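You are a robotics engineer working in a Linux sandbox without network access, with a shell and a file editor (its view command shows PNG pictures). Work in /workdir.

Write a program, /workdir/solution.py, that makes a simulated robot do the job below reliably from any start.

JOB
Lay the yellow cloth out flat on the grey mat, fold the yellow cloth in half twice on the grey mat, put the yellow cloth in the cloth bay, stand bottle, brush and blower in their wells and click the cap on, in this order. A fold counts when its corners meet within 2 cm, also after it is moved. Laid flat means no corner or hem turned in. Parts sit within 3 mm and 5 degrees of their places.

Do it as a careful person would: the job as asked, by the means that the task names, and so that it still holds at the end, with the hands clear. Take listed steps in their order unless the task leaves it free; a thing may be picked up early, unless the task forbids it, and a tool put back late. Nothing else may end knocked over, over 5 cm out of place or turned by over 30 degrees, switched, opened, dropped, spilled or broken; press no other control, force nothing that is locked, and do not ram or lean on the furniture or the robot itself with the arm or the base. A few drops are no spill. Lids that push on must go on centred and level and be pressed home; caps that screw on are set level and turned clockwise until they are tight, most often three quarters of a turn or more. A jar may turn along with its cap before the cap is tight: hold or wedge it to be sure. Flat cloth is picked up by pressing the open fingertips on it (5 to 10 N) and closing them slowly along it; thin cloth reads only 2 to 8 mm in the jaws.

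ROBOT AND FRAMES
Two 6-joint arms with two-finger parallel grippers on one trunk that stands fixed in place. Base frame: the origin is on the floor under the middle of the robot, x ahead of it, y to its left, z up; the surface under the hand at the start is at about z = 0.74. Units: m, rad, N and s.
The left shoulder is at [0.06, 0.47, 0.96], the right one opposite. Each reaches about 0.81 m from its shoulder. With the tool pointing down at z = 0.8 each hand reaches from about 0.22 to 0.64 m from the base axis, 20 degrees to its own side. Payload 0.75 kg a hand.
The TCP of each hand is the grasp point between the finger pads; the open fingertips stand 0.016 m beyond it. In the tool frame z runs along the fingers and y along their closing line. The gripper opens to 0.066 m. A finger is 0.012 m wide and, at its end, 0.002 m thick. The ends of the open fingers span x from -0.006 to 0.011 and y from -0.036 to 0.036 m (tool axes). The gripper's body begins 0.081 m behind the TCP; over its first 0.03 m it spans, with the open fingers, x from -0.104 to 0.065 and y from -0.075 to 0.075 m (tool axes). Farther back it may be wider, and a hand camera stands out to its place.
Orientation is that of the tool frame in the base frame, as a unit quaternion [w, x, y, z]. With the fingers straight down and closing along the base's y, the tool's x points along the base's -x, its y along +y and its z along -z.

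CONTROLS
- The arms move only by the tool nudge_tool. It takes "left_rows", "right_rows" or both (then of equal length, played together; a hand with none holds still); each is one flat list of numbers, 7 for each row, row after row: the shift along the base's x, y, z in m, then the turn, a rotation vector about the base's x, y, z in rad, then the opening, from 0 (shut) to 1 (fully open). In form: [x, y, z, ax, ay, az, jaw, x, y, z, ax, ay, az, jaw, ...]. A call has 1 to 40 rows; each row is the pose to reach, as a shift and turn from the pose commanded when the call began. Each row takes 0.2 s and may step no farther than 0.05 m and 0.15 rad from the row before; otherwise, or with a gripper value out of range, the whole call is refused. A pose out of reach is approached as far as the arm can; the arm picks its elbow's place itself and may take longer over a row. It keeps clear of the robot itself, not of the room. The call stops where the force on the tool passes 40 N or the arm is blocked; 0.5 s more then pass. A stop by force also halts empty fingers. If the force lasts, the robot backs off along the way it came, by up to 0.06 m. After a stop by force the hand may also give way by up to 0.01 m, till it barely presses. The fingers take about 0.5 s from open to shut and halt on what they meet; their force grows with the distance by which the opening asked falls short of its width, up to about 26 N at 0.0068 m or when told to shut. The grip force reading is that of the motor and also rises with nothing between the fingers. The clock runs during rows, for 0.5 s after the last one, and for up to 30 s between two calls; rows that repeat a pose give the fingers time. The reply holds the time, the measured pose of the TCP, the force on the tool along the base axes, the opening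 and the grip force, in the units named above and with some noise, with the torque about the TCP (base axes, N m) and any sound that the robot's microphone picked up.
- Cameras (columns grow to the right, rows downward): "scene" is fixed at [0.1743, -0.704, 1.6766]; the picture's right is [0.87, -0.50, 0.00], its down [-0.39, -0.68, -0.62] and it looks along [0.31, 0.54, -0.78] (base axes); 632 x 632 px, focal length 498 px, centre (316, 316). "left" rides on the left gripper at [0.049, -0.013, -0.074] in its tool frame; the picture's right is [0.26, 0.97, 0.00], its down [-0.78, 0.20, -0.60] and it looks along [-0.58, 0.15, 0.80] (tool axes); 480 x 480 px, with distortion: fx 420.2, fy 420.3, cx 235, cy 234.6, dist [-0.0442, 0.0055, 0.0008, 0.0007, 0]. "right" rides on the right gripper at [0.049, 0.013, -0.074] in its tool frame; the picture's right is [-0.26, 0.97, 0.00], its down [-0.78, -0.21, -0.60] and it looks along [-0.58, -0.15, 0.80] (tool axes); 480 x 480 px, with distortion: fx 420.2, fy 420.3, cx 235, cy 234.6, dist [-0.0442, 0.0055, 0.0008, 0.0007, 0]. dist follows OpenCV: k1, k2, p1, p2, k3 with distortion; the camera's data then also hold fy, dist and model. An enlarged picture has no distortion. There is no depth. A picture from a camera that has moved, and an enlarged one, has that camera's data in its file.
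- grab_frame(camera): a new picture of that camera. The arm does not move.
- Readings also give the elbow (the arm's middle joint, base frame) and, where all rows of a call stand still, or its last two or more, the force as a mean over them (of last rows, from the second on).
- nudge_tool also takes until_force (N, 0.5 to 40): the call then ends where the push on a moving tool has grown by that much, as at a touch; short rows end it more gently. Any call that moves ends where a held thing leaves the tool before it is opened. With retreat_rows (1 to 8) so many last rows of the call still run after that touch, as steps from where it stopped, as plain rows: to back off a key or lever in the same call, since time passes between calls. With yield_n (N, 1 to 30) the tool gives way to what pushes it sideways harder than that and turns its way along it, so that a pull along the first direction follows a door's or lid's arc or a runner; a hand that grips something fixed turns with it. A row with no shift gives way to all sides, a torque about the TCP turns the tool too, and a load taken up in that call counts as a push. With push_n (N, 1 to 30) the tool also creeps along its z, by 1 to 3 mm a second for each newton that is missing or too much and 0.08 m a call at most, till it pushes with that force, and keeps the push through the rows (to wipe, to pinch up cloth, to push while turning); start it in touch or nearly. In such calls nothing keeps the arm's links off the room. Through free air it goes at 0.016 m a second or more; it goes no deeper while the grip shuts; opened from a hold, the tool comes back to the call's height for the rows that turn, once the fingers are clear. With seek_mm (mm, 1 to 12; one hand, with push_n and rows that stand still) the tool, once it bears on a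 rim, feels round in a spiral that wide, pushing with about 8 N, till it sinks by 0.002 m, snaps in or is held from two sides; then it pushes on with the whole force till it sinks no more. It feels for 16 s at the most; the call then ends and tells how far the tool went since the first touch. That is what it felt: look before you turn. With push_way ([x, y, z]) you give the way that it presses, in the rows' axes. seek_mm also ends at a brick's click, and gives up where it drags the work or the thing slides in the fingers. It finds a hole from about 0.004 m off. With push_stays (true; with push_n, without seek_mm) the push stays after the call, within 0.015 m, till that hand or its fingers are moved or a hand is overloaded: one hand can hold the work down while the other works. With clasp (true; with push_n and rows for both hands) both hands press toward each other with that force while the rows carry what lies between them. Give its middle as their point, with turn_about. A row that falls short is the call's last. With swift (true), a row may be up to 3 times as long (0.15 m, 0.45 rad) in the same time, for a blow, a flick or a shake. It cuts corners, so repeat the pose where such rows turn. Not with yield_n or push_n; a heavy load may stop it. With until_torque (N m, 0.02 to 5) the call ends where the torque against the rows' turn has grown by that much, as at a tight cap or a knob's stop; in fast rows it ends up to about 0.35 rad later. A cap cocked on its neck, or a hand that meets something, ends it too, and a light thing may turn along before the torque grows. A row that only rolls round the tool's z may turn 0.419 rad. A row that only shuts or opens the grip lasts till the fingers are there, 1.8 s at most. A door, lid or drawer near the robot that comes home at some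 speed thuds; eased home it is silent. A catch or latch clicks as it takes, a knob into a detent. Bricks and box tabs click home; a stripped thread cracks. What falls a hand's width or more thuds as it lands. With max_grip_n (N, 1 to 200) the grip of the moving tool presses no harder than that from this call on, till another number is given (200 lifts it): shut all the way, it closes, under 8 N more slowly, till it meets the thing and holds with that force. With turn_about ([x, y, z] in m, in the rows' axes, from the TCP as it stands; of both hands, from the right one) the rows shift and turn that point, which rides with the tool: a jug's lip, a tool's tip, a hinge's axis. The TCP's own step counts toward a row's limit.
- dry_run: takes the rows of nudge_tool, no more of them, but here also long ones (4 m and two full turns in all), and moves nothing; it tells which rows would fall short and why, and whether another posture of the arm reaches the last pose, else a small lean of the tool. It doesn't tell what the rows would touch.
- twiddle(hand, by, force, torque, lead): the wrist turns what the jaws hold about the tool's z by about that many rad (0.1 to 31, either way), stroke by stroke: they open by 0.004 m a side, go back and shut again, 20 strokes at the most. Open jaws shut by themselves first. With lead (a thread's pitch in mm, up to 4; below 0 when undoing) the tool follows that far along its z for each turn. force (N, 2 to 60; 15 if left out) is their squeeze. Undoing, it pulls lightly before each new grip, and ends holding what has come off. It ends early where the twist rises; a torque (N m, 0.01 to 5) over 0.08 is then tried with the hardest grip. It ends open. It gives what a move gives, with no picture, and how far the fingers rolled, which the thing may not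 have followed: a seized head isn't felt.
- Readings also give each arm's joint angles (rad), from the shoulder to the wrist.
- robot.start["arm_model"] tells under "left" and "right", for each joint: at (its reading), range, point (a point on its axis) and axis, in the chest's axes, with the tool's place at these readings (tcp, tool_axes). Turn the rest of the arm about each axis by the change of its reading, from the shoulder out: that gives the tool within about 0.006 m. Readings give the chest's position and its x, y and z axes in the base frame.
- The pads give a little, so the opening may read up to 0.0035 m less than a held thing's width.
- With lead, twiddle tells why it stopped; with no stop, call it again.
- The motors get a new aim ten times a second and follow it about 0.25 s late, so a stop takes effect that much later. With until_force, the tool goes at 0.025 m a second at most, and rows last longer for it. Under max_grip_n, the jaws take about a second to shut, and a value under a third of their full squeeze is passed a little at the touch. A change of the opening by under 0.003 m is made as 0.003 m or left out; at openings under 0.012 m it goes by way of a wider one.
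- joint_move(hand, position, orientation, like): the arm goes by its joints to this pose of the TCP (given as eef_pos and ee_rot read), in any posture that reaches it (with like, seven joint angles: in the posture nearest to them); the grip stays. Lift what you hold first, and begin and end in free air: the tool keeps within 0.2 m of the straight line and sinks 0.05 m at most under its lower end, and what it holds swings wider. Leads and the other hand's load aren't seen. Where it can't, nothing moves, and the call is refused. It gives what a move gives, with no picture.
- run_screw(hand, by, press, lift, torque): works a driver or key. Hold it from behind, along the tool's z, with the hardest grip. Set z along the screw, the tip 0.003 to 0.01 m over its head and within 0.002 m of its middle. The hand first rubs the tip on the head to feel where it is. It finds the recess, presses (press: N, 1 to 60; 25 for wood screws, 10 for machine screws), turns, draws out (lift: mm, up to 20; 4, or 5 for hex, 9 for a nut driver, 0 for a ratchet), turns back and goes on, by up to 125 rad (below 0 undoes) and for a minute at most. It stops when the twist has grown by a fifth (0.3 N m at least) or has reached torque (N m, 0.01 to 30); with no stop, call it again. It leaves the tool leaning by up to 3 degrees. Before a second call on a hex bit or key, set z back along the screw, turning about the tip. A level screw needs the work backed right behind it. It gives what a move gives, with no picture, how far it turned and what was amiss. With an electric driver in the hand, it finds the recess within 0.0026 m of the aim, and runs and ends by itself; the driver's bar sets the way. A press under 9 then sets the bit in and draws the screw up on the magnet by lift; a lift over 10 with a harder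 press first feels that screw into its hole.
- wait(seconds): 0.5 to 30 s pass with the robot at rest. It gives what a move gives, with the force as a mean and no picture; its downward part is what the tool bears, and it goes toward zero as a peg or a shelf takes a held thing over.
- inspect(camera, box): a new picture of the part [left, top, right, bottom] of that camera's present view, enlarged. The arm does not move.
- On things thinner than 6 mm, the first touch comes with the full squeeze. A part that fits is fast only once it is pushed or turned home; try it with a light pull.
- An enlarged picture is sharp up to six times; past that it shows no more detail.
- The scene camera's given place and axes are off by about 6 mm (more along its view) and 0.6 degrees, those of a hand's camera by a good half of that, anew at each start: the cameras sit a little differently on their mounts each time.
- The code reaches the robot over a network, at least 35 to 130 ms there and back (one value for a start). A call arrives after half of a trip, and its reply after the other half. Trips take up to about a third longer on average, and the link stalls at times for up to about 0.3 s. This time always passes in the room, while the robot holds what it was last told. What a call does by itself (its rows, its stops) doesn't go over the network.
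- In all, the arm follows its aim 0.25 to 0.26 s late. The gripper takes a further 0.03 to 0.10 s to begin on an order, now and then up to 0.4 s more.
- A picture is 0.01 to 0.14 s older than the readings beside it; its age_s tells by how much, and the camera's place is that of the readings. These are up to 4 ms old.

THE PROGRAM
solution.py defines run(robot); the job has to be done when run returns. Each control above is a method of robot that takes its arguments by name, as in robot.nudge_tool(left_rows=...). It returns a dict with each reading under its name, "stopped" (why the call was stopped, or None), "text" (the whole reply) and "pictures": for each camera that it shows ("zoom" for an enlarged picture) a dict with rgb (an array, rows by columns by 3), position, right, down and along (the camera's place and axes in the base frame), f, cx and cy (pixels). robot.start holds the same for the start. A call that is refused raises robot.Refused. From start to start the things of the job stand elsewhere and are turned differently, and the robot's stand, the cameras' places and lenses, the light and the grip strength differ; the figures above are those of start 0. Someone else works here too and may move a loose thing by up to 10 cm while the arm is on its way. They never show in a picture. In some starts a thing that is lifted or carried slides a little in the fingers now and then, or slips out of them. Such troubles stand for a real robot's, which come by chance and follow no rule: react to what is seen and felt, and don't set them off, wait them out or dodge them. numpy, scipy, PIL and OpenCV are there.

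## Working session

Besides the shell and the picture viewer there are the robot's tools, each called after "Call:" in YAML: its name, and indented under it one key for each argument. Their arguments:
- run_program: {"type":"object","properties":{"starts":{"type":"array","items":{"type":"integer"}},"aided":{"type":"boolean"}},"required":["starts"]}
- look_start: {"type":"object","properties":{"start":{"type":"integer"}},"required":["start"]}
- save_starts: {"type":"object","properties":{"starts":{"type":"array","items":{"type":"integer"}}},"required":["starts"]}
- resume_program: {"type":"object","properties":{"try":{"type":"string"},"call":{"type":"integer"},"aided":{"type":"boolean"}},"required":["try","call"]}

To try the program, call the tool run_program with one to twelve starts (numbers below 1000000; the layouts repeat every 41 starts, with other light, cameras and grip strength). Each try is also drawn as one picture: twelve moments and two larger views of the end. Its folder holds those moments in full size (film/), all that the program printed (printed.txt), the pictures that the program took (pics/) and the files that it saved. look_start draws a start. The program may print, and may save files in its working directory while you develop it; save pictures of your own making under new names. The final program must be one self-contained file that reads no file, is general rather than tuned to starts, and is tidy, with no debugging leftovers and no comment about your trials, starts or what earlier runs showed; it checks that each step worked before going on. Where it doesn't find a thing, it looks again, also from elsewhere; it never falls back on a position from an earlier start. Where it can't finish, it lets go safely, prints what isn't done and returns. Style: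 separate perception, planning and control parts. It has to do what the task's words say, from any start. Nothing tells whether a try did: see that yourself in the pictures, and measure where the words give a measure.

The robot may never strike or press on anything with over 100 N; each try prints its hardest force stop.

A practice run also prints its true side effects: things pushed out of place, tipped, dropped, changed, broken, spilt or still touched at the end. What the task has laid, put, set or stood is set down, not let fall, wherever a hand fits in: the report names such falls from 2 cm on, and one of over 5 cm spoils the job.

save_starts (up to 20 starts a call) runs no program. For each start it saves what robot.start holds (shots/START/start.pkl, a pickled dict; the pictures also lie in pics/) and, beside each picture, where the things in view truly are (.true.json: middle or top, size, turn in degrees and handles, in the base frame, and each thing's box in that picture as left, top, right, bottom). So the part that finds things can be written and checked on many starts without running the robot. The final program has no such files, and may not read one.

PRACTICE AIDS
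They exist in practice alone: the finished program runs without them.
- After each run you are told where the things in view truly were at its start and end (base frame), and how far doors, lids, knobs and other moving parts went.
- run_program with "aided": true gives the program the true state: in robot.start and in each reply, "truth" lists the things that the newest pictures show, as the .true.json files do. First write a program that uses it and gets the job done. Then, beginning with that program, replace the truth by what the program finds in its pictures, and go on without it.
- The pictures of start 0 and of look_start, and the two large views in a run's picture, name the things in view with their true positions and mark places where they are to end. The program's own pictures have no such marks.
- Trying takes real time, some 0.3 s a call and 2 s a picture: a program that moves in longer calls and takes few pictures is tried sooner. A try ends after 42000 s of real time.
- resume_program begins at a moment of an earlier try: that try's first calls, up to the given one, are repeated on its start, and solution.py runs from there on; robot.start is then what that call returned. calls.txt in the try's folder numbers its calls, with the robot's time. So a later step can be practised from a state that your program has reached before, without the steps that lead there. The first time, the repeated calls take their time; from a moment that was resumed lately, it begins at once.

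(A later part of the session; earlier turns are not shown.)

```bash
cd /workdir; cat src/l_plan_cloth.py
```

```text
# ======================================================================================================
# Planning: holding and laying the cloth
# ======================================================================================================
LEANS = np.array([LEVEL] + [size * heading(k * np.pi / 6) for size in np.arange(0.08, 1.15, 0.08) for k in range(12)])


class Hold:
    """Where the fingertips are, the bearing that the hand faces, and the level vector that its fingers lean to."""

    def __init__(self, tip, facing, lean=LEVEL):
        self.tip, self.facing, self.lean = np.asarray(tip, float), facing, lean
        turn = rot_exp(np.cross(lean, UP)) @ tool_turn(facing)
        self.pose = Pose(self.tip - turn @ TIP, turn)

    @staticmethod
    def of(hand, pose):
        level = at_height(pose.r[:, 2], 0)
        lean = unit(level) * np.arctan2(norm(level), -pose.r[2, 2])
        home = bearing(pose.p - SHOULDER[hand])
        facing = bearing(-rot_exp(np.cross(UP, lean)) @ pose.r[:, 0])
        return Hold(pose(TIP), home + wrap(facing - home), lean)

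    def at(self, tip, lean=None):
        return Hold(tip, self.facing, self.lean if lean is None else lean)

    def towards(self, other, t):
        return Hold(*(a + t * (b - a) for a, b in zip((self.tip, self.facing, self.lean), (other.tip, other.facing, other.lean))))


def plan_pinch(room, hand, point, facing, slop=0.0, turn=0.0, joints=None, both_ways=True):
    """A hold with both fingertips level at the point, and its cost; None if there is none.

    The hand faces `facing` or its opposite within `slop`, and must be able to turn by `turn` afterwards."""
    home, options = bearing(point - SHOULDER[hand]), []
    for flip in (0, np.pi) if both_ways else (0,):
        for off in 0.15 * np.arange(-int(slop / 0.15), int(slop / 0.15) + 1):
            roll = wrap(facing + flip + off - home)
            twist = 0.12 * (abs(roll) + abs(roll + turn)) + 2 * max(0, abs(roll) - 2.2, abs(roll + turn) - 2.2)
            options += [(2 * abs(off) + abs(tilt) + twist, home + roll, tilt) for tilt in np.arange(-0.6, 0.85, 0.1)]
    for cost, facing, tilt in sorted(options):
        hold = Hold(point, facing, tilt * heading(facing))
        if all(room.admits(hand, pose, 0.045, 0.008, joints) is not None for pose in (hold.pose, hover_over(hold))):
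            return hold, cost
    return None


def hover_over(hold):
    return hold.pose.shifted(-0.05 * hold.pose.r[:, 2])


def plan_tip_pinch(room, hand, tip, across, turn=0.0, joints=None):
    """Pinch a tip from its two sides, or else along it with the outer finger just beyond it."""
    if across:
        return plan_pinch(room, hand, tip.point - 0.018 * tip.out, bearing(tip.out), 0.95, turn, joints)
    return plan_pinch(room, hand, tip.point - 0.013 * tip.out, bearing(tip.out) + np.pi / 2, 0.5, turn, joints)


def plan_fold_pinches(room, points, turn, flips=(0, np.pi)):
    """Holds at two points that close across the line between them, leaned apart as far as the arms need."""
    inward = {hand: SIDE[hand] * unit(points["left"] - points["right"]) for hand in HANDS}
    options = {hand: [] for hand in HANDS}
    for hand, point in points.items():
        home = bearing(point - SHOULDER[hand])
        for roll in (wrap(bearing(inward[hand]) + flip - home) for flip in flips):
            twist = 0.12 * (abs(roll) + abs(roll + turn)) + 2 * max(0, abs(roll) - 2.4, abs(roll + turn) - 2.2)
            for lean in np.arange(-0.2, 0.95, 0.1):
                hold = Hold(point, home + roll, lean * inward[hand])
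                ends = [room.admits(hand, pose, 0.04, 0.008) for pose in (hold.pose, hover_over(hold))]
                if all(q is not None for q in ends):
                    options[hand].append((twist + (2 if hand == "left" else 1) * (abs(lean) + lean ** 2), hold, ends[0]))
    for left, right in sorted(product(*options.values()), key=lambda pair: pair[0][0] + pair[1][0]):
        if room.arms_apart({"left": left[2], "right": right[2]}) >= ARM_GAP + 0.015:
            return {"left": left[1], "right": right[1]}
    raise Failed("the cloth is out of reach")


def clear_hold(room, hand, hold, last=LEVEL, joints=None):
    """The hold, leaned no more than reach and clearance need; with the added lean and the joint readings."""
    for extra in LEANS[np.argsort(norm(LEANS) + 0.5 * norm(LEANS - last))]:
        leaned = hold.at(hold.tip, hold.lean + extra)
        q = room.admits(hand, leaned.pose, 0.022, 0.008, joints)
        if q is not None:
            return leaned, extra, q
    raise Failed(f"the {hand} hand cannot hold the cloth there")


def blend(first, last, t):
    """Holds on the way between two stages; two hands swing round their middle."""
    holds = {hand: first[hand].towards(hold, t) for hand, hold in last.items()}
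    if len(holds) == 1:
        return holds
    a, b, now = (at_height(stage["left"].tip - stage["right"].tip, 0) for stage in (first, last, holds))
    line = heading(bearing(a) + t * wrap(bearing(b) - bearing(a))) * ((1 - t) * norm(a) + t * norm(b))
    return {hand: hold.at(hold.tip - SIDE[hand] * (line - now) / 2) for hand, hold in holds.items()}


def plan_carry(room, joints, stages):
    """Poses that take the hands from their joint readings through stages of holds."""
    last = {hand: Hold.of(hand, room.calibration.arm[hand].tool(joints[hand])) for hand in stages[0]}
    poses, extras = {hand: [] for hand in last}, {hand: LEVEL for hand in last}
    for stage in stages:
        steps = 1 + int(max(max(norm(hold.tip - last[hand].tip) / 0.04, abs(hold.facing - last[hand].facing) / 0.25)
                            for hand, hold in stage.items()))
        for t in np.arange(1, steps + 1) / steps:
            holds = blend(last, stage, t)
            middle = np.mean([hold.tip for hold in holds.values()], 0)
            for apart in np.arange(0, 0.9, 0.12):
                found = {hand: clear_hold(room, hand, hold.at(hold.tip, hold.lean + apart * unit(at_height(middle - hold.tip, 0))),
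                                          extras[hand], joints if len(holds) == 1 else None) for hand, hold in holds.items()}
                if len(holds) == 1 or room.arms_apart({hand: found[hand][2] for hand in HANDS}) >= ARM_GAP:
                    break
            for hand, (hold, extras[hand], _) in found.items():
                poses[hand].append(hold.pose)
        last = stage
    return poses


def lay_stages(ends, way, length, travel, trail, fullness=1.6):
    """Stages that lay cloth, hanging `length` below the fingertips, along `way` and keep it taut meanwhile.

    Towards the end the fingers lean back at the cloth by `trail`."""
    angles = np.linspace(0, np.pi / 2, 9)
    curve = [(0.0, 1 + 0.03 / length)] + [(0.06 + 0.94 * np.sin(a) ** (2 / fullness), abs(np.cos(a)) ** (2 / fullness)) for a in angles]
    return [{hand: end.at(end.tip - travel * (1 - along) * way + high * length * UP, end.lean - trail * max(0, 1 - high) * way)
             for hand, end in ends.items()} for along, high in curve]


def edge_turn(tips):
    """The turn that brings the edge between the hands' tips across the robot."""
    return wrap(np.pi / 2 - bearing(tips["left"].point - tips["right"].point))


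def freshness(tip, worn):
    """Corners that were just held are pleated, and better left to hang."""
    return 1.0 if all(norm(tip.point - point) > 0.05 for point in worn) else 0.55 if tip.square else 0.35


def edge_candidates(outline, worn):
    """Pairs of tips, each with how likely they end one edge of the cloth and are good to hold."""
    pairs = []
    for a, b in permutations(outline.tips, 2):
        edge, span = outline.between(a, b), norm(b.point - a.point)
        if (0.23 if outline.area < 0.45 * CLOTH_SIDE ** 2 else 0.17) < span < 0.345 and len(edge) * outline.CELL < 1.5 * span:
            bulge = np.abs((edge - a.point) @ np.cross(unit(b.point - a.point), UP)).max()
            ends = np.prod([tip.score * (1 + 0.3 * tip.square) * freshness(tip, worn) for tip in (a, b)])
            pairs.append((ends * np.clip((span - 0.05) / 0.24, 0, 1) * np.exp(-(bulge / 0.055) ** 2), a, b))
    return [pair for pair in pairs if pair[0] > 0.07]


def apex_candidates(outline, ends):
    """With two opposite corners lying at `ends`: each of them with the point that lies farthest off their line."""
    offsets = (outline.points - ends[0]) @ np.cross(unit(ends[1] - ends[0]), UP)
    ends = [outline.tip_near(end) for end in ends]
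    apexes = [outline.tip_near(outline.points[k]) for k in (offsets.argmin(), offsets.argmax())]
    return [(abs(offsets[apex.index]) * (0.5 + apex.score), apex, end) for apex in apexes for end in ends]


def choose_pair(room, candidates):
    """The best of the pairs of tips that the hands can take, by hand; or None."""
    best = (0.0, None)
    for quality, a, b in sorted(candidates, key=lambda pair: -pair[0]):
        for tips in ({"left": a, "right": b}, {"left": b, "right": a}):
            turn = edge_turn(tips)
            if abs(turn) < 2.0 and quality > best[0]:
                plans = [plan_tip_pinch(room, hand, tip, not tip.square, turn) for hand, tip in tips.items()]
                if None not in plans and room.arms_apart({hand: room.calibration.arm[hand].joints(plan[0].pose)
                                                          for hand, plan in zip(tips, plans)}) > ARM_GAP:
                    value = quality * np.exp(-0.12 * (abs(turn) + plans[0][1] + plans[1][1]))
                    best = max(best, (value, tips), key=lambda option: option[0])
    return best[1]


def side_candidates(outline, square, worn):
    """The ends of each side of a cloth that lies about square, with how good they are to hold."""
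    tips = [outline.tip_near(outline.points[norm(outline.points - corner).argmin()]) for corner in square.corners]
    worth = [np.exp(-norm(tip.point - corner) / 0.05) * freshness(tip, worn) for tip, corner in zip(tips, square.corners)]
    return [(worth[k - 1] * worth[k], tips[k - 1], tips[k]) for k in range(4)]


def plan_stroke(room, hand, start, end, joints=None):
    """Holds for the shut fingertips at both ends of a stroke, which is shortened if it must be; or None."""
    way, home = unit(end - start), bearing(start - SHOULDER[hand])
    facing = home + wrap(bearing(way) + np.pi / 2 - home, np.pi)
    for late, early in sorted(product((0, 0.02, 0.05), (0, 0.008, 0.016, 0.03)), key=lambda cuts: cuts[0] + 4 * cuts[1]):
        if late + early < norm(end - start) - 0.01:
            for lean in LEANS[norm(LEANS) < 1.0]:
                first, last = Hold(start + late * way, facing, lean), Hold(end - early * way, facing, lean)
                if all(room.admits(hand, pose, 0.0, 0.005, joints) is not None
                       for hold in (last, first) for pose in (hold.pose, hover_over(hold))):
                    return first, last
    return None


def plan_pin(room, hand, middle):
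    """A hold that presses both open fingertips on the cloth near its middle, with the wrist drawn back."""
    for back, tilt in product((0.04, 0.07, 0.1, 0.13), np.arange(0.7, 0.05, -0.05)):
        point = middle - back * SIDE[hand] * LEFTWARD
        facing = bearing(point - SHOULDER[hand])
        hold = Hold(point, facing, tilt * heading(facing))
        if all(room.admits(hand, pose, JAW_SPAN, 0.008) is not None for pose in (hold.pose, hover_over(hold))):
            return hold
    raise Failed("the cloth's middle is out of reach")


def smoothing_strokes(outline, square, place, draw):
    """Strokes that end just beyond a place on the square's rim.

    The first begins on the hem and draws a pleat out; the second begins farther in and turns a flap or a curl out."""
    goal, lack = square.rim[place], square.lack[place]
    out = unit(goal - square.pose.p)
    hem = outline.points[norm(outline.points - goal).argmin()]
    strokes = [(hem - 0.014 * out, goal + 0.012 * out)] if draw else []
    return strokes + [(goal - np.clip(0.025 + (0 if draw else 2 * lack), 0.06, norm(goal - square.pose.p) - 0.07) * out, goal + 0.012 * out)]


def plan_edge_pinch(room, hand, edge, inward, opening):
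    """A hold with one fingertip on the table before a thick edge, and the other on top of the cloth."""
    home = bearing(edge - SHOULDER[hand])
    facing = home + wrap(bearing(inward) + np.pi / 2 - home, np.pi)
    for tilt in np.arange(0, 0.7, 0.1):
        hold = Hold(edge + (opening / 2 - 0.008) * inward + 0.003 * UP, facing, (0.02 + 0.006 / opening) * inward + tilt * heading(facing))
        if all(room.admits(hand, pose, opening, 0.005) is not None for pose in (hold.pose.shifted(0.03 * inward), hover_over(hold), hold.pose)):
            return hold
    raise Failed("the cloth's edge is out of reach")


def cloth_place(room):
    """Where the flat cloth's middle is to lie: on the mat, short of the leaflet, and where both hands reach."""
    mat = room.calibration.mat
    place = np.array([-0.01, np.clip(mat.inv()(np.array([mat.p[0], -0.08, 0]))[1], -0.024, 0.024), TABLE])
    far_corners = mat(place + [[CLOTH_SIDE / 2, side * CLOTH_SIDE / 2, 0] for side in (1, -1)])
    place[0] -= np.clip(room.leaflet.inv()(far_corners)[:, 0].max() + 0.035, 0, 0.022)
    return mat(place)
```

```bash
cd /workdir; cat src/n_cloth.py
```

```text
# ======================================================================================================
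# Control: the cloth
# ======================================================================================================
class ClothWork:
    """Spreads, folds and stows the cloth. Each fold is made by lifting the cloth along its middle."""

    def __init__(self, rig):
        self.rig, self.room, self.calibration = rig, rig.room, rig.calibration
        self.middle = self.calibration.mat([0.0, 0.3, TABLE])  # where the cloth is looked for first
        self.worn, self.opposite = [], False  # where corners were last let go, and whether they were opposite ones
        self.held = {}  # by hand: the bearing that the held tip points to, from the bearing that the hand faces

    # ------------------------------------------------------------------------------------------ looking
    def outline(self, hands=HANDS, distance=0.46, z=TABLE + 0.002):
        """The cloth's outline, from as many pictures as it takes to see all round it."""
        rig, views = self.rig, []
        elsewhere = [self.calibration.mat([x, y, TABLE]) for x, y in ((0, 0), (0, 0.35), (0, -0.3), (0, 0.6), (0.25, 0.35))]
        targets = {hand: self.middle - 0.03 * unit(at_height(self.middle - SHOULDER[hand], 0)) for hand in hands}
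        for tries in range(8):
            views += rig.sight(targets, distance, swing=0.4 * (tries % 3 - 1) * (tries > 1))
            outline = Outline(views, self.calibration, z)
            if not outline.found and not elsewhere:
                break
            wanted = [elsewhere.pop(0)] if not outline.found else [
                gap for gap in outline.gaps() if all(norm(gap - rig.tip(hand)) > 0.12 for hand in self.held)]
            if outline.found:
                self.middle = outline.centre
                if not wanted or tries >= 3:
                    return outline
            targets = {min(hands, key=lambda hand: norm(point - SHOULDER[hand])): point for point in wanted[::-1]}
        raise Failed("the cloth is not to be seen")

    # ------------------------------------------------------------------------------------------ holding
    def holds(self):
        return {hand: Hold.of(hand, self.rig.tool(hand)) for hand in self.held}

    def grips(self, hand):
        return self.rig.opening[hand] > 0.0006

    def approach(self, holds, jaws=None):
        """Bring the hands over their holds, open unless `jaws` says otherwise; an idle hand gets out of the way."""
        goals = {hand: self.rig.arm(hand).joints(hover_over(hold)) for hand, hold in holds.items()}
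        goals.update({hand: resting_joints(self.room, hand) for hand in HANDS if hand not in holds and hand not in self.held})
        self.rig.travel(goals, hold=1, jaws=jaws or {hand: 1.0 for hand in holds})

    def touch(self, holds, jaws, push):
        """From the hover, set the fingertips down and press."""
        rig = self.rig
        rig.glide({hand: [hold.pose.shifted(0.016 * UP)] for hand, hold in holds.items()}, 0.08, jaws=jaws)
        rig.settle({hand: hold.pose.shifted(0.013 * UP) for hand, hold in holds.items()}, 0.002, 2)
        rig.glide({hand: [hold.pose.shifted(0.002 * UP)] for hand, hold in holds.items()}, 0.05)
        rig.grip(jaws, 3, push_n=push, push_way=[0, 0, -1])

    def pinch(self, holds, jaws, push=6.0, rows=4):
        """Press the fingertips down and close them over so many rows."""
        rig = self.rig
        self.touch(holds, jaws, push)
        for _ in range(2):
            closing = {hand: [(1e-4 * (k % 2) * UP, LEVEL, max(0, rig.jaw[hand] * (1 - (k + 1) / rows))) for k in range(rows + 2)]
                       for hand in holds}
            if not rig.send(closing):
                break
        self.held.update({hand: 0.0 for hand in holds})

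    def pinch_tips(self, tips, across, turn=0.0):
        """Pinch tips of the cloth, after a close look at each; a pinch that comes up empty is tried wider."""
        rig = self.rig
        joints = rig.joints if self.held else None
        plans = {hand: plan_tip_pinch(self.room, hand, tip, across[hand], turn, joints) for hand, tip in tips.items()}
        if None in plans.values():
            raise Failed("a corner is out of reach")
        holds = {hand: plan[0] for hand, plan in plans.items()}
        self.approach(holds)
        for hand, tip in tips.items():
            close = Outline([rig.look(hand)], self.calibration)
            near = [other for other in (close.tips if close.found else []) if norm(other.point - tip.point) < 0.025]
            if near:
                shift = min(near, key=lambda other: norm(other.point - tip.point) - 0.01 * other.score).point - tip.point
                moved = holds[hand].at(holds[hand].tip + shift)
                holds[hand] = moved if rig.arm(hand).joints(moved.pose) is not None else holds[hand]
            elif not close.found or norm(close.points - tip.point).min() > 0.035:
                raise Failed("the corner is no longer there")
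        self.pinch(holds, {hand: 0.7 if across[hand] else 0.55 for hand in holds})
        again = {hand: hold.at(hold.tip - 0.011 * tips[hand].out) for hand, hold in holds.items() if not self.grips(hand)}
        if again:
            rig.withdraw(again, 0.02)
            self.pinch(again, {hand: 0.8 for hand in again}, 8.0)
        if not all(self.grips(hand) for hand in holds):
            raise Failed("a pinch came up empty")
        self.held.update({hand: bearing(tip.out) - holds[hand].facing for hand, tip in tips.items()})

    def carry(self, stages, speed=0.14):
        """Move the holding hands through stages; fails if the cloth leaves one of them."""
        rig = self.rig
        poses = plan_carry(self.room, rig.joints, stages)
        for _ in range(3):
            stopped = rig.glide(poses, speed)
            if not all(self.grips(hand) for hand in poses):
                raise Failed("the cloth slipped out")
            if not stopped:
                return
            reached = np.sum([[rig.tool(hand).gap(pose)[0] for pose in way] for hand, way in poses.items()], 0).argmin()
            poses = {hand: way[min(reached + 1, len(way) - 1):] for hand, way in poses.items()}
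        raise Failed("the hands were stopped: " + stopped)

    def lay(self, ends, way, length, travel, trail, fullness=1.6, speed=0.11):
        """Lift the cloth clear, and lay it along `way` until the hands are at `ends`."""
        stages = lay_stages(ends, way, length, travel, trail, fullness)
        rising = blend(self.holds(), stages[0], 0.15)
        self.carry([{hand: hold.at(at_height(hold.tip, stages[0][hand].tip[2])) for hand, hold in rising.items()}, stages[0]])
        self.rig.wait(0.8)
        self.carry(stages[1:], speed)

    def release(self, jaw, away=None):
        """Open the holding hands, each moving `away` meanwhile, and draw them back along their fingers."""
        rig, hands = self.rig, list(self.held)
        self.held = {}
        if away:
            rig.shift({hand: [away[hand]] for hand in hands}, 0.03, {hand: jaw for hand in hands})
        else:
            rig.grip({hand: jaw for hand in hands}, 2)
        rig.withdraw(hands)

    def put_down(self):
        """After a failure: lower what is still held to the table, and let go."""
        empty = {hand: self.held.pop(hand) for hand in list(self.held) if not self.grips(hand)}
        if empty:
            self.rig.grip({hand: 0.5 for hand in empty})
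            self.rig.withdraw(empty)
        if len(self.held) == 1:
            self.rig.rest(*(hand for hand in HANDS if hand not in self.held))
        holds = self.holds()
        if holds:
            middle = np.mean([hold.tip for hold in holds.values()], 0)
            height = middle[2] - TABLE
            goal = np.array([self.calibration.mat.p[0] - 0.08, 0.0 if len(holds) == 2 else -0.1 * SIDE[next(iter(holds))], 0.0])
            shift = at_height(goal - middle, 0) * min(1.0, height / 0.1) if height > 0.03 else LEVEL
            self.carry([{hand: hold.at(at_height(hold.tip + shift, TABLE + 0.012)) for hand, hold in holds.items()}])
            self.worn = [self.rig.tip(hand) for hand in holds]
            self.release(0.6)

    # ---------------------------------------------------------------------------------------- spreading
    def span(self):
        return norm(self.rig.tip("left") - self.rig.tip("right"))

    def corner_holds(self, middle, way, span, height):
        """Holds for two corners that lead the cloth along `way`, each hand turned as its corner would have it."""
        holds = {}
        for hand, hold in self.holds().items():
            tip = at_height(middle - SIDE[hand] * span / 2 * LEFTWARD, TABLE + height)
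            facing = hold.facing + wrap(bearing(way - SIDE[hand] * LEFTWARD) - hold.facing - self.held[hand])
            home = bearing(tip - SHOULDER[hand])
            holds[hand] = Hold(tip, np.clip(facing, home - 2.2, home + 2.2))
        return holds

    def take_from_heap(self, outline):
        """Take the likeliest corner with the right hand, draw it out, and take a second one with the left."""
        rig, mat = self.rig, self.calibration.mat
        options = [(tip.score * freshness(tip, self.worn) * np.exp(-0.3 * plan[1]) * (1.3 if hand == "right" else 1), hand, tip)
                   for tip in outline.tips for hand in HANDS for plan in [plan_tip_pinch(self.room, hand, tip, True)] if plan]
        if not options:
            raise Failed("no corner of the cloth is in reach")
        _, hand, tip = max(options, key=lambda option: option[0])
        self.pinch_tips({hand: tip}, {hand: True})
        place = np.array([mat.p[0] - 0.08, -0.03, TABLE])
        if hand == "left":
            self.drag("left", place + 0.012 * UP, 0.1)
            self.release(0.6)
            self.middle = place + 0.12 * LEFTWARD
            outline = self.outline(["left"], 0.4)
            self.worn = [place - 0.02 * LEFTWARD]
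            if choose_pair(self.room, edge_candidates(outline, self.worn)):
                return None
            self.pinch_tips({"right": outline.tip_near(self.worn[0])}, {"right": True})
        self.drag("right", place - 0.07 * LEFTWARD + 0.07 * UP, 0.07, 0.5 * LEFTWARD)
        self.middle = place + 0.08 * LEFTWARD
        outline, held = self.outline(["left"], 0.42), at_height(rig.tip("right"), TABLE)
        options = [(tip.score * np.exp(-0.3 * plan[1] - (max(0, apart - 0.2) / 0.12) ** 2), tip) for tip in outline.tips
                   for apart in [norm(tip.point - held)] if apart > 0.09
                   for plan in [plan_tip_pinch(self.room, "left", tip, True, 0.0, rig.joints)] if plan]
        if not options:
            raise Failed("no second corner is in reach")
        tip = max(options, key=lambda option: option[0])[1]
        self.pinch_tips({"left": tip}, {"left": True})
        return outline

    def drag(self, hand, goal, lift, lean=LEVEL):
        """Lift a held tip and draw it to the goal, where it points to the right."""
        hold = self.holds()[hand]
        home = bearing(goal - SHOULDER[hand])
        end = Hold(goal, np.clip(hold.facing + wrap(-np.pi / 2 - hold.facing - self.held[hand]), home - 1.9, home + 1.9), lean)
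        ways = [hold.towards(end, t) for t in (0.25, 0.7)]
        self.carry([{hand: way.at(at_height(way.tip, TABLE + lift))} for way in ways] + [{hand: end}])

    def stretch(self, middle, way):
        """Draw the two held corners apart until the cloth between them is taut. Gives their distance."""
        self.carry([self.corner_holds(middle, way, max(0.2, min(self.span(), 0.27)), 0.1)])
        for _ in range(10):
            before = self.span()
            self.rig.grip({"left": 0.0}, 10, push_n=3, push_way=[0, 1, 0])
            if not all(self.grips(hand) for hand in HANDS):
                raise Failed("the cloth slipped out")
            if self.span() < before + 0.006 or self.span() > 0.35:
                break
        return self.span()

    def spread_once(self, outline, square):
        """Take two corners, let the cloth hang from them, and lay it towards the robot."""
        if square is not None:
            candidates = side_candidates(outline, square, self.worn)
        else:
            candidates = apex_candidates(outline, self.worn) if self.opposite else edge_candidates(outline, self.worn)
        tips, self.opposite = choose_pair(self.room, candidates), False
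        if tips is None:
            outline = self.take_from_heap(outline)
            if outline is None:
                return
        else:
            self.pinch_tips(tips, {hand: not tip.square for hand, tip in tips.items()}, edge_turn(tips))
        left, right = (self.rig.tip(hand) for hand in HANDS)
        way = AHEAD * (1 if np.cross(left - right, outline.centre - right)[2] > 0 else -1)
        middle = cloth_place(self.room)
        if square is not None and tips is not None:
            span = 0.305 - sum(0.009 if tip.square else 0.022 for tip in tips.values())
        else:
            span = self.stretch(np.array([middle[0], -0.02, 0]), way) - 0.008
            if span > 0.33:
                self.carry([self.corner_holds(np.array([middle[0], -0.02, 0]) + 0.04 * way, way, span, 0.012)])
                self.worn, self.opposite = [self.rig.tip(hand) - 0.015 * SIDE[hand] * LEFTWARD for hand in HANDS], True
                self.release(0.6)
                return
        if way[0] > 0:
            self.held = {hand: out + np.pi for hand, out in self.held.items()}
        self.v = dict(flip=way[0] > 0, span=span, **{hand[0]: tips is not None and tips[hand].square for hand in HANDS})
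        ends = self.corner_holds(middle - (CLOTH_SIDE / 2 - 0.035) * AHEAD, -AHEAD, span - 0.006, 0.006)
        self.lay(ends, -AHEAD, 0.285, 0.315, 0.3, speed=0.17)
        self.worn = [end.tip + 0.01 * unit(-AHEAD - SIDE[hand] * LEFTWARD) for hand, end in ends.items()]
        self.release(0.5)
        self.middle = middle

    def shift(self, square, outline):
        """Press the fingertips beside the two leading corners, and draw the cloth to its place."""
        rig = self.rig
        goal = Pose(cloth_place(self.room), self.calibration.mat.r) @ square.pose.inv()
        leading = (2, 1) if goal(square.pose.p)[0] > square.pose.p[0] - 0.01 else (3, 0)
        strokes = {}
        for hand, corner in zip(HANDS, square.corners[list(leading)]):
            start = outline.points[norm(outline.points - corner).argmin()] + 0.035 * unit(square.pose.p - corner)
            strokes[hand] = plan_stroke(self.room, hand, start, goal(start) + 0.012 * unit(goal(start) - start) * (norm(goal(start) - start) < 0.012))
        if None in strokes.values():
            raise Failed("the cloth's corners are out of reach")
        self.approach({hand: stroke[0] for hand, stroke in strokes.items()}, {hand: 0.0 for hand in HANDS})
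        self.stroke(strokes, 5.0)
        self.worn = [goal(point) for point in self.worn]

    def stroke(self, strokes, push):
        """From the hover, press the shut fingertips down and slide them along."""
        rig = self.rig
        self.touch({hand: first for hand, (first, _) in strokes.items()}, {hand: 0.0 for hand in strokes}, push)
        rig.glide({hand: [last.at(at_height(last.tip, rig.tip(hand)[2])).pose] for hand, (_, last) in strokes.items()},
                  0.05, push_n=push, push_way=[0, 0, -1])
        rig.glide({hand: [hover_over(last)] for hand, (_, last) in strokes.items()}, 0.1)

    def smooth(self, outline, square, places):
        """Hold the cloth's middle down with one hand while the other strokes outwards.

        `places`: by place on the square's rim, whether to draw a pleat out there first."""
        rig = self.rig
        for hand, other in permutations(HANDS):
            lines = [line for place, draw in places.items() if (square.rim[place][1] > square.pose.p[1]) == (hand == "left")
                     for line in smoothing_strokes(outline, square, place, draw)]
            if not lines:
                continue
            pin = plan_pin(self.room, other, square.pose.p)
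            joints = {**rig.joints, other: rig.arm(other).joints(pin.pose)}
            strokes = [stroke for stroke in (plan_stroke(self.room, hand, *line, joints) for line in lines) if stroke]
            if not strokes:
                continue
            self.approach({other: pin, hand: strokes[0][0]}, {other: 1.0, hand: 0.0})
            self.touch({other: pin}, {other: 1.0}, 14.0)
            for stroke in strokes:
                if stroke is not strokes[0]:
                    rig.glide({hand: [hover_over(stroke[0])]}, 0.2) if rig.tool(hand).gap(stroke[0].pose)[0] < 0.13 else \
                        rig.travel({hand: rig.arm(hand).joints(hover_over(stroke[0]))})
                self.stroke({hand: stroke}, self.wipe_push)
            rig.withdraw([other])

    def on_mat(self, points, margin=0.0):
        return np.abs(self.calibration.mat.inv()(points)[:, :2]).max() < MAT_HALF - margin

    def lies_flat(self, outline):
        if outline.area < 0.96 * CLOTH_SIDE ** 2:
            return False
        sheet = Sheet(outline)
        return sheet.size_error(CLOTH_SIDE, CLOTH_SIDE) < 0.014 and sheet.ragged < 0.012 and sheet.blunt.max() < 0.011

    def spread(self):
        """Lay the cloth and smooth it, again and again, until it is flat on the mat. Gives its outline."""
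        passes, shifts, lacked = 0, 0, np.inf
        for _ in range(self.rounds):
            outline = self.outline()
            square = Square(outline, AHEAD) if outline.area > 0.62 * CLOTH_SIDE ** 2 else None
            square = square if square is not None and square.support > 0.3 else None
            if passes and self.lies_flat(outline) and self.on_mat(outline.points):
                return outline
            try:
                worth = square is not None and square.support > 0.42 and outline.area > 0.7 * CLOTH_SIDE ** 2
                if worth and not self.on_mat(square.corners, -0.008 if not passes else 0.0) and shifts < 2:
                    shifts += 1
                    self.shift(square, outline)
                elif worth and passes < 3 and (passes < 2 or square.lack.mean() < 0.75 * lacked):
                    places = {place: square.lack[place] > 0.018 and passes != 1 for place in (48, 32, 0, 16) if not passes or square.lack[place] > 0.009}
                    worst = square.lack.argmax()
                    if passes and square.lack[worst] > 0.01 and 1 < worst % 16 < 15:
                        places[worst] = True
                    passes, lacked = passes + 1, square.lack.mean()
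                    self.smooth(outline, square, places)
                else:
                    passes, shifts = 0, 0
                    self.spread_once(outline, square)
            except Failed as trouble:
                print("spreading:", trouble)
                self.put_down()
        raise Failed("the cloth does not lie flat")

    # ------------------------------------------------------------------------------------------ folding
    def fold(self, sheet, crease, way, turn, v):
        """Pinch the cloth at the middles of its left and right edges, lift it, turn it, and lay both halves along `way`."""
        near_right, far_right, far_left, near_left = sheet.corners
        edges = {"left": (near_left + far_left) / 2, "right": (near_right + far_right) / 2}
        points = {hand: edge + SIDE[hand] * inset * sheet.across + v["lead"] * sheet.ahead for (hand, edge), inset in zip(edges.items(), v["inset"])}
        holds = plan_fold_pinches(self.room, points, turn, v["flips"])
        self.approach(holds)
        self.pinch(holds, dict(zip(HANDS, v["jaw"])), v["push"], v["rows"])
        self.rig.shift({hand: [0.012 * UP] for hand in HANDS}, 0.02)
        if not all(self.grips(hand) for hand in holds):
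            raise Failed("a pinch came up empty")
        line = points["left"] - points["right"]
        turn += wrap(np.pi / 2 - bearing(line))
        half = rot_z(turn) @ unit(line) * (self.span() + v["wider"]) / 2
        ends = {hand: Hold(at_height(crease - SIDE[hand] * half, TABLE + 0.008), hold.facing + turn, v["keep"] * rot_z(turn) @ hold.lean)
                for hand, hold in holds.items()}
        self.lay(ends, way, 0.16 - v["jaw"][0] * JAW_SPAN / 2, v["travel"], v["trail"], 1.8)
        self.release(0.2, {hand: 0.004 * way for hand in HANDS})
        self.middle = at_height(crease - 0.065 * way, TABLE)

    def fold_first(self, sheet):
        """The strip then points at the robot, with its fold on the right."""
        mat = self.calibration.mat
        self.fold(sheet, np.array([mat.p[0] - 0.03, -0.135, 0]), -LEFTWARD, np.pi / 2, self.v1)

    def fold_second(self, strip):
        mat, case = self.calibration.mat, self.calibration.case
        if self.v2["rotate"]:
            self.fold(strip, np.array([case.p[0] - 0.01, min(-0.09, mat.p[1] + 0.045), 0]), -LEFTWARD, np.pi / 2, self.v2)
        else:
            self.fold(strip, np.array([case.p[0] - 0.06, min(-0.08, mat.p[1] + 0.06), 0]), -AHEAD, 0.0, self.v2)

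    def pinch_edge(self, hand, edge, inward, jaw):
        """Press one fingertip on the cloth and keep it there, while the other pushes the edge against it."""
        rig = self.rig
        self.approach({hand: plan_edge_pinch(self.room, hand, edge, inward, jaw * JAW_SPAN)})
        close = Outline([rig.look(hand)], self.calibration, TABLE + 0.004)
        offsets = close.points[close.known] - edge if close.found else np.zeros((0, 3))
        near = offsets[(np.abs(offsets @ np.cross(inward, UP)) < 0.012) & (np.abs(offsets @ inward) < 0.025)]
        if not len(near):
            raise Failed("the cloth is no longer there")
        self.touch({hand: plan_edge_pinch(self.room, hand, edge + (near @ inward).min() * inward, inward, jaw * JAW_SPAN)}, {hand: jaw}, 8.0)
        start = Hold.of(hand, rig.tool(hand))
        side = np.sign(start.pose.r[:, 1] @ inward)
        pivot, track, jaws = start.tip + side * jaw * JAW_SPAN / 2 * start.pose.r[:, 1], [], []
        for t in np.minimum(1, np.arange(1, 13) / 10):
            hold = start.at(start.tip, start.lean + 0.2 * t ** 2 * inward)
            jaws.append(jaw * (1 - t))
            hold = hold.at(pivot - side * max(jaws[-1] * JAW_SPAN, 0.006) / 2 * hold.pose.r[:, 1])
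            track.append(rig.arm(hand).joints(hold.pose, rig.joints[hand]))
        if any(q is None for q in track):
            raise Failed("the cloth's edge is out of reach")
        rig.play({hand: np.array(track)}, {hand: jaws})
        self.held[hand] = 0.0

    def stow(self, square):
        """Take the folded cloth by its right edge, and draw it over the case's wall into the bay."""
        v, case = self.v3, self.calibration.case
        self.pinch_edge("right", (square.corners[0] + square.corners[1]) / 2, square.across, v["jaw"])
        hold = self.holds()["right"]
        end = Hold(case.p, hold.facing + wrap(bearing(case.r[:, 1]) - bearing(square.across)))
        top, last = CASE_TOP + v["low"], v["jaw"] * JAW_SPAN - 0.102
        way = ((0.15, top, 0.4), (0.06, top, 0.4), (0.01, CASE_TOP + 0.035, 0.4), (last + 0.015, CASE_TOP + 0.005, 0.4), (last, BAY_FLOOR + 0.012, 0.3))
        self.carry([{"right": hold.at(hold.tip - 0.02 * square.across + 0.03 * UP)}]
                   + [{"right": end.at(case([0, y, z]), lean * case.r[:, 1])} for y, z, lean in way], 0.08)
        self.release(0.35, {"right": -0.008 * case.r[:, 1] + 0.004 * UP})
        self.middle = case([0, 0, TABLE])
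```

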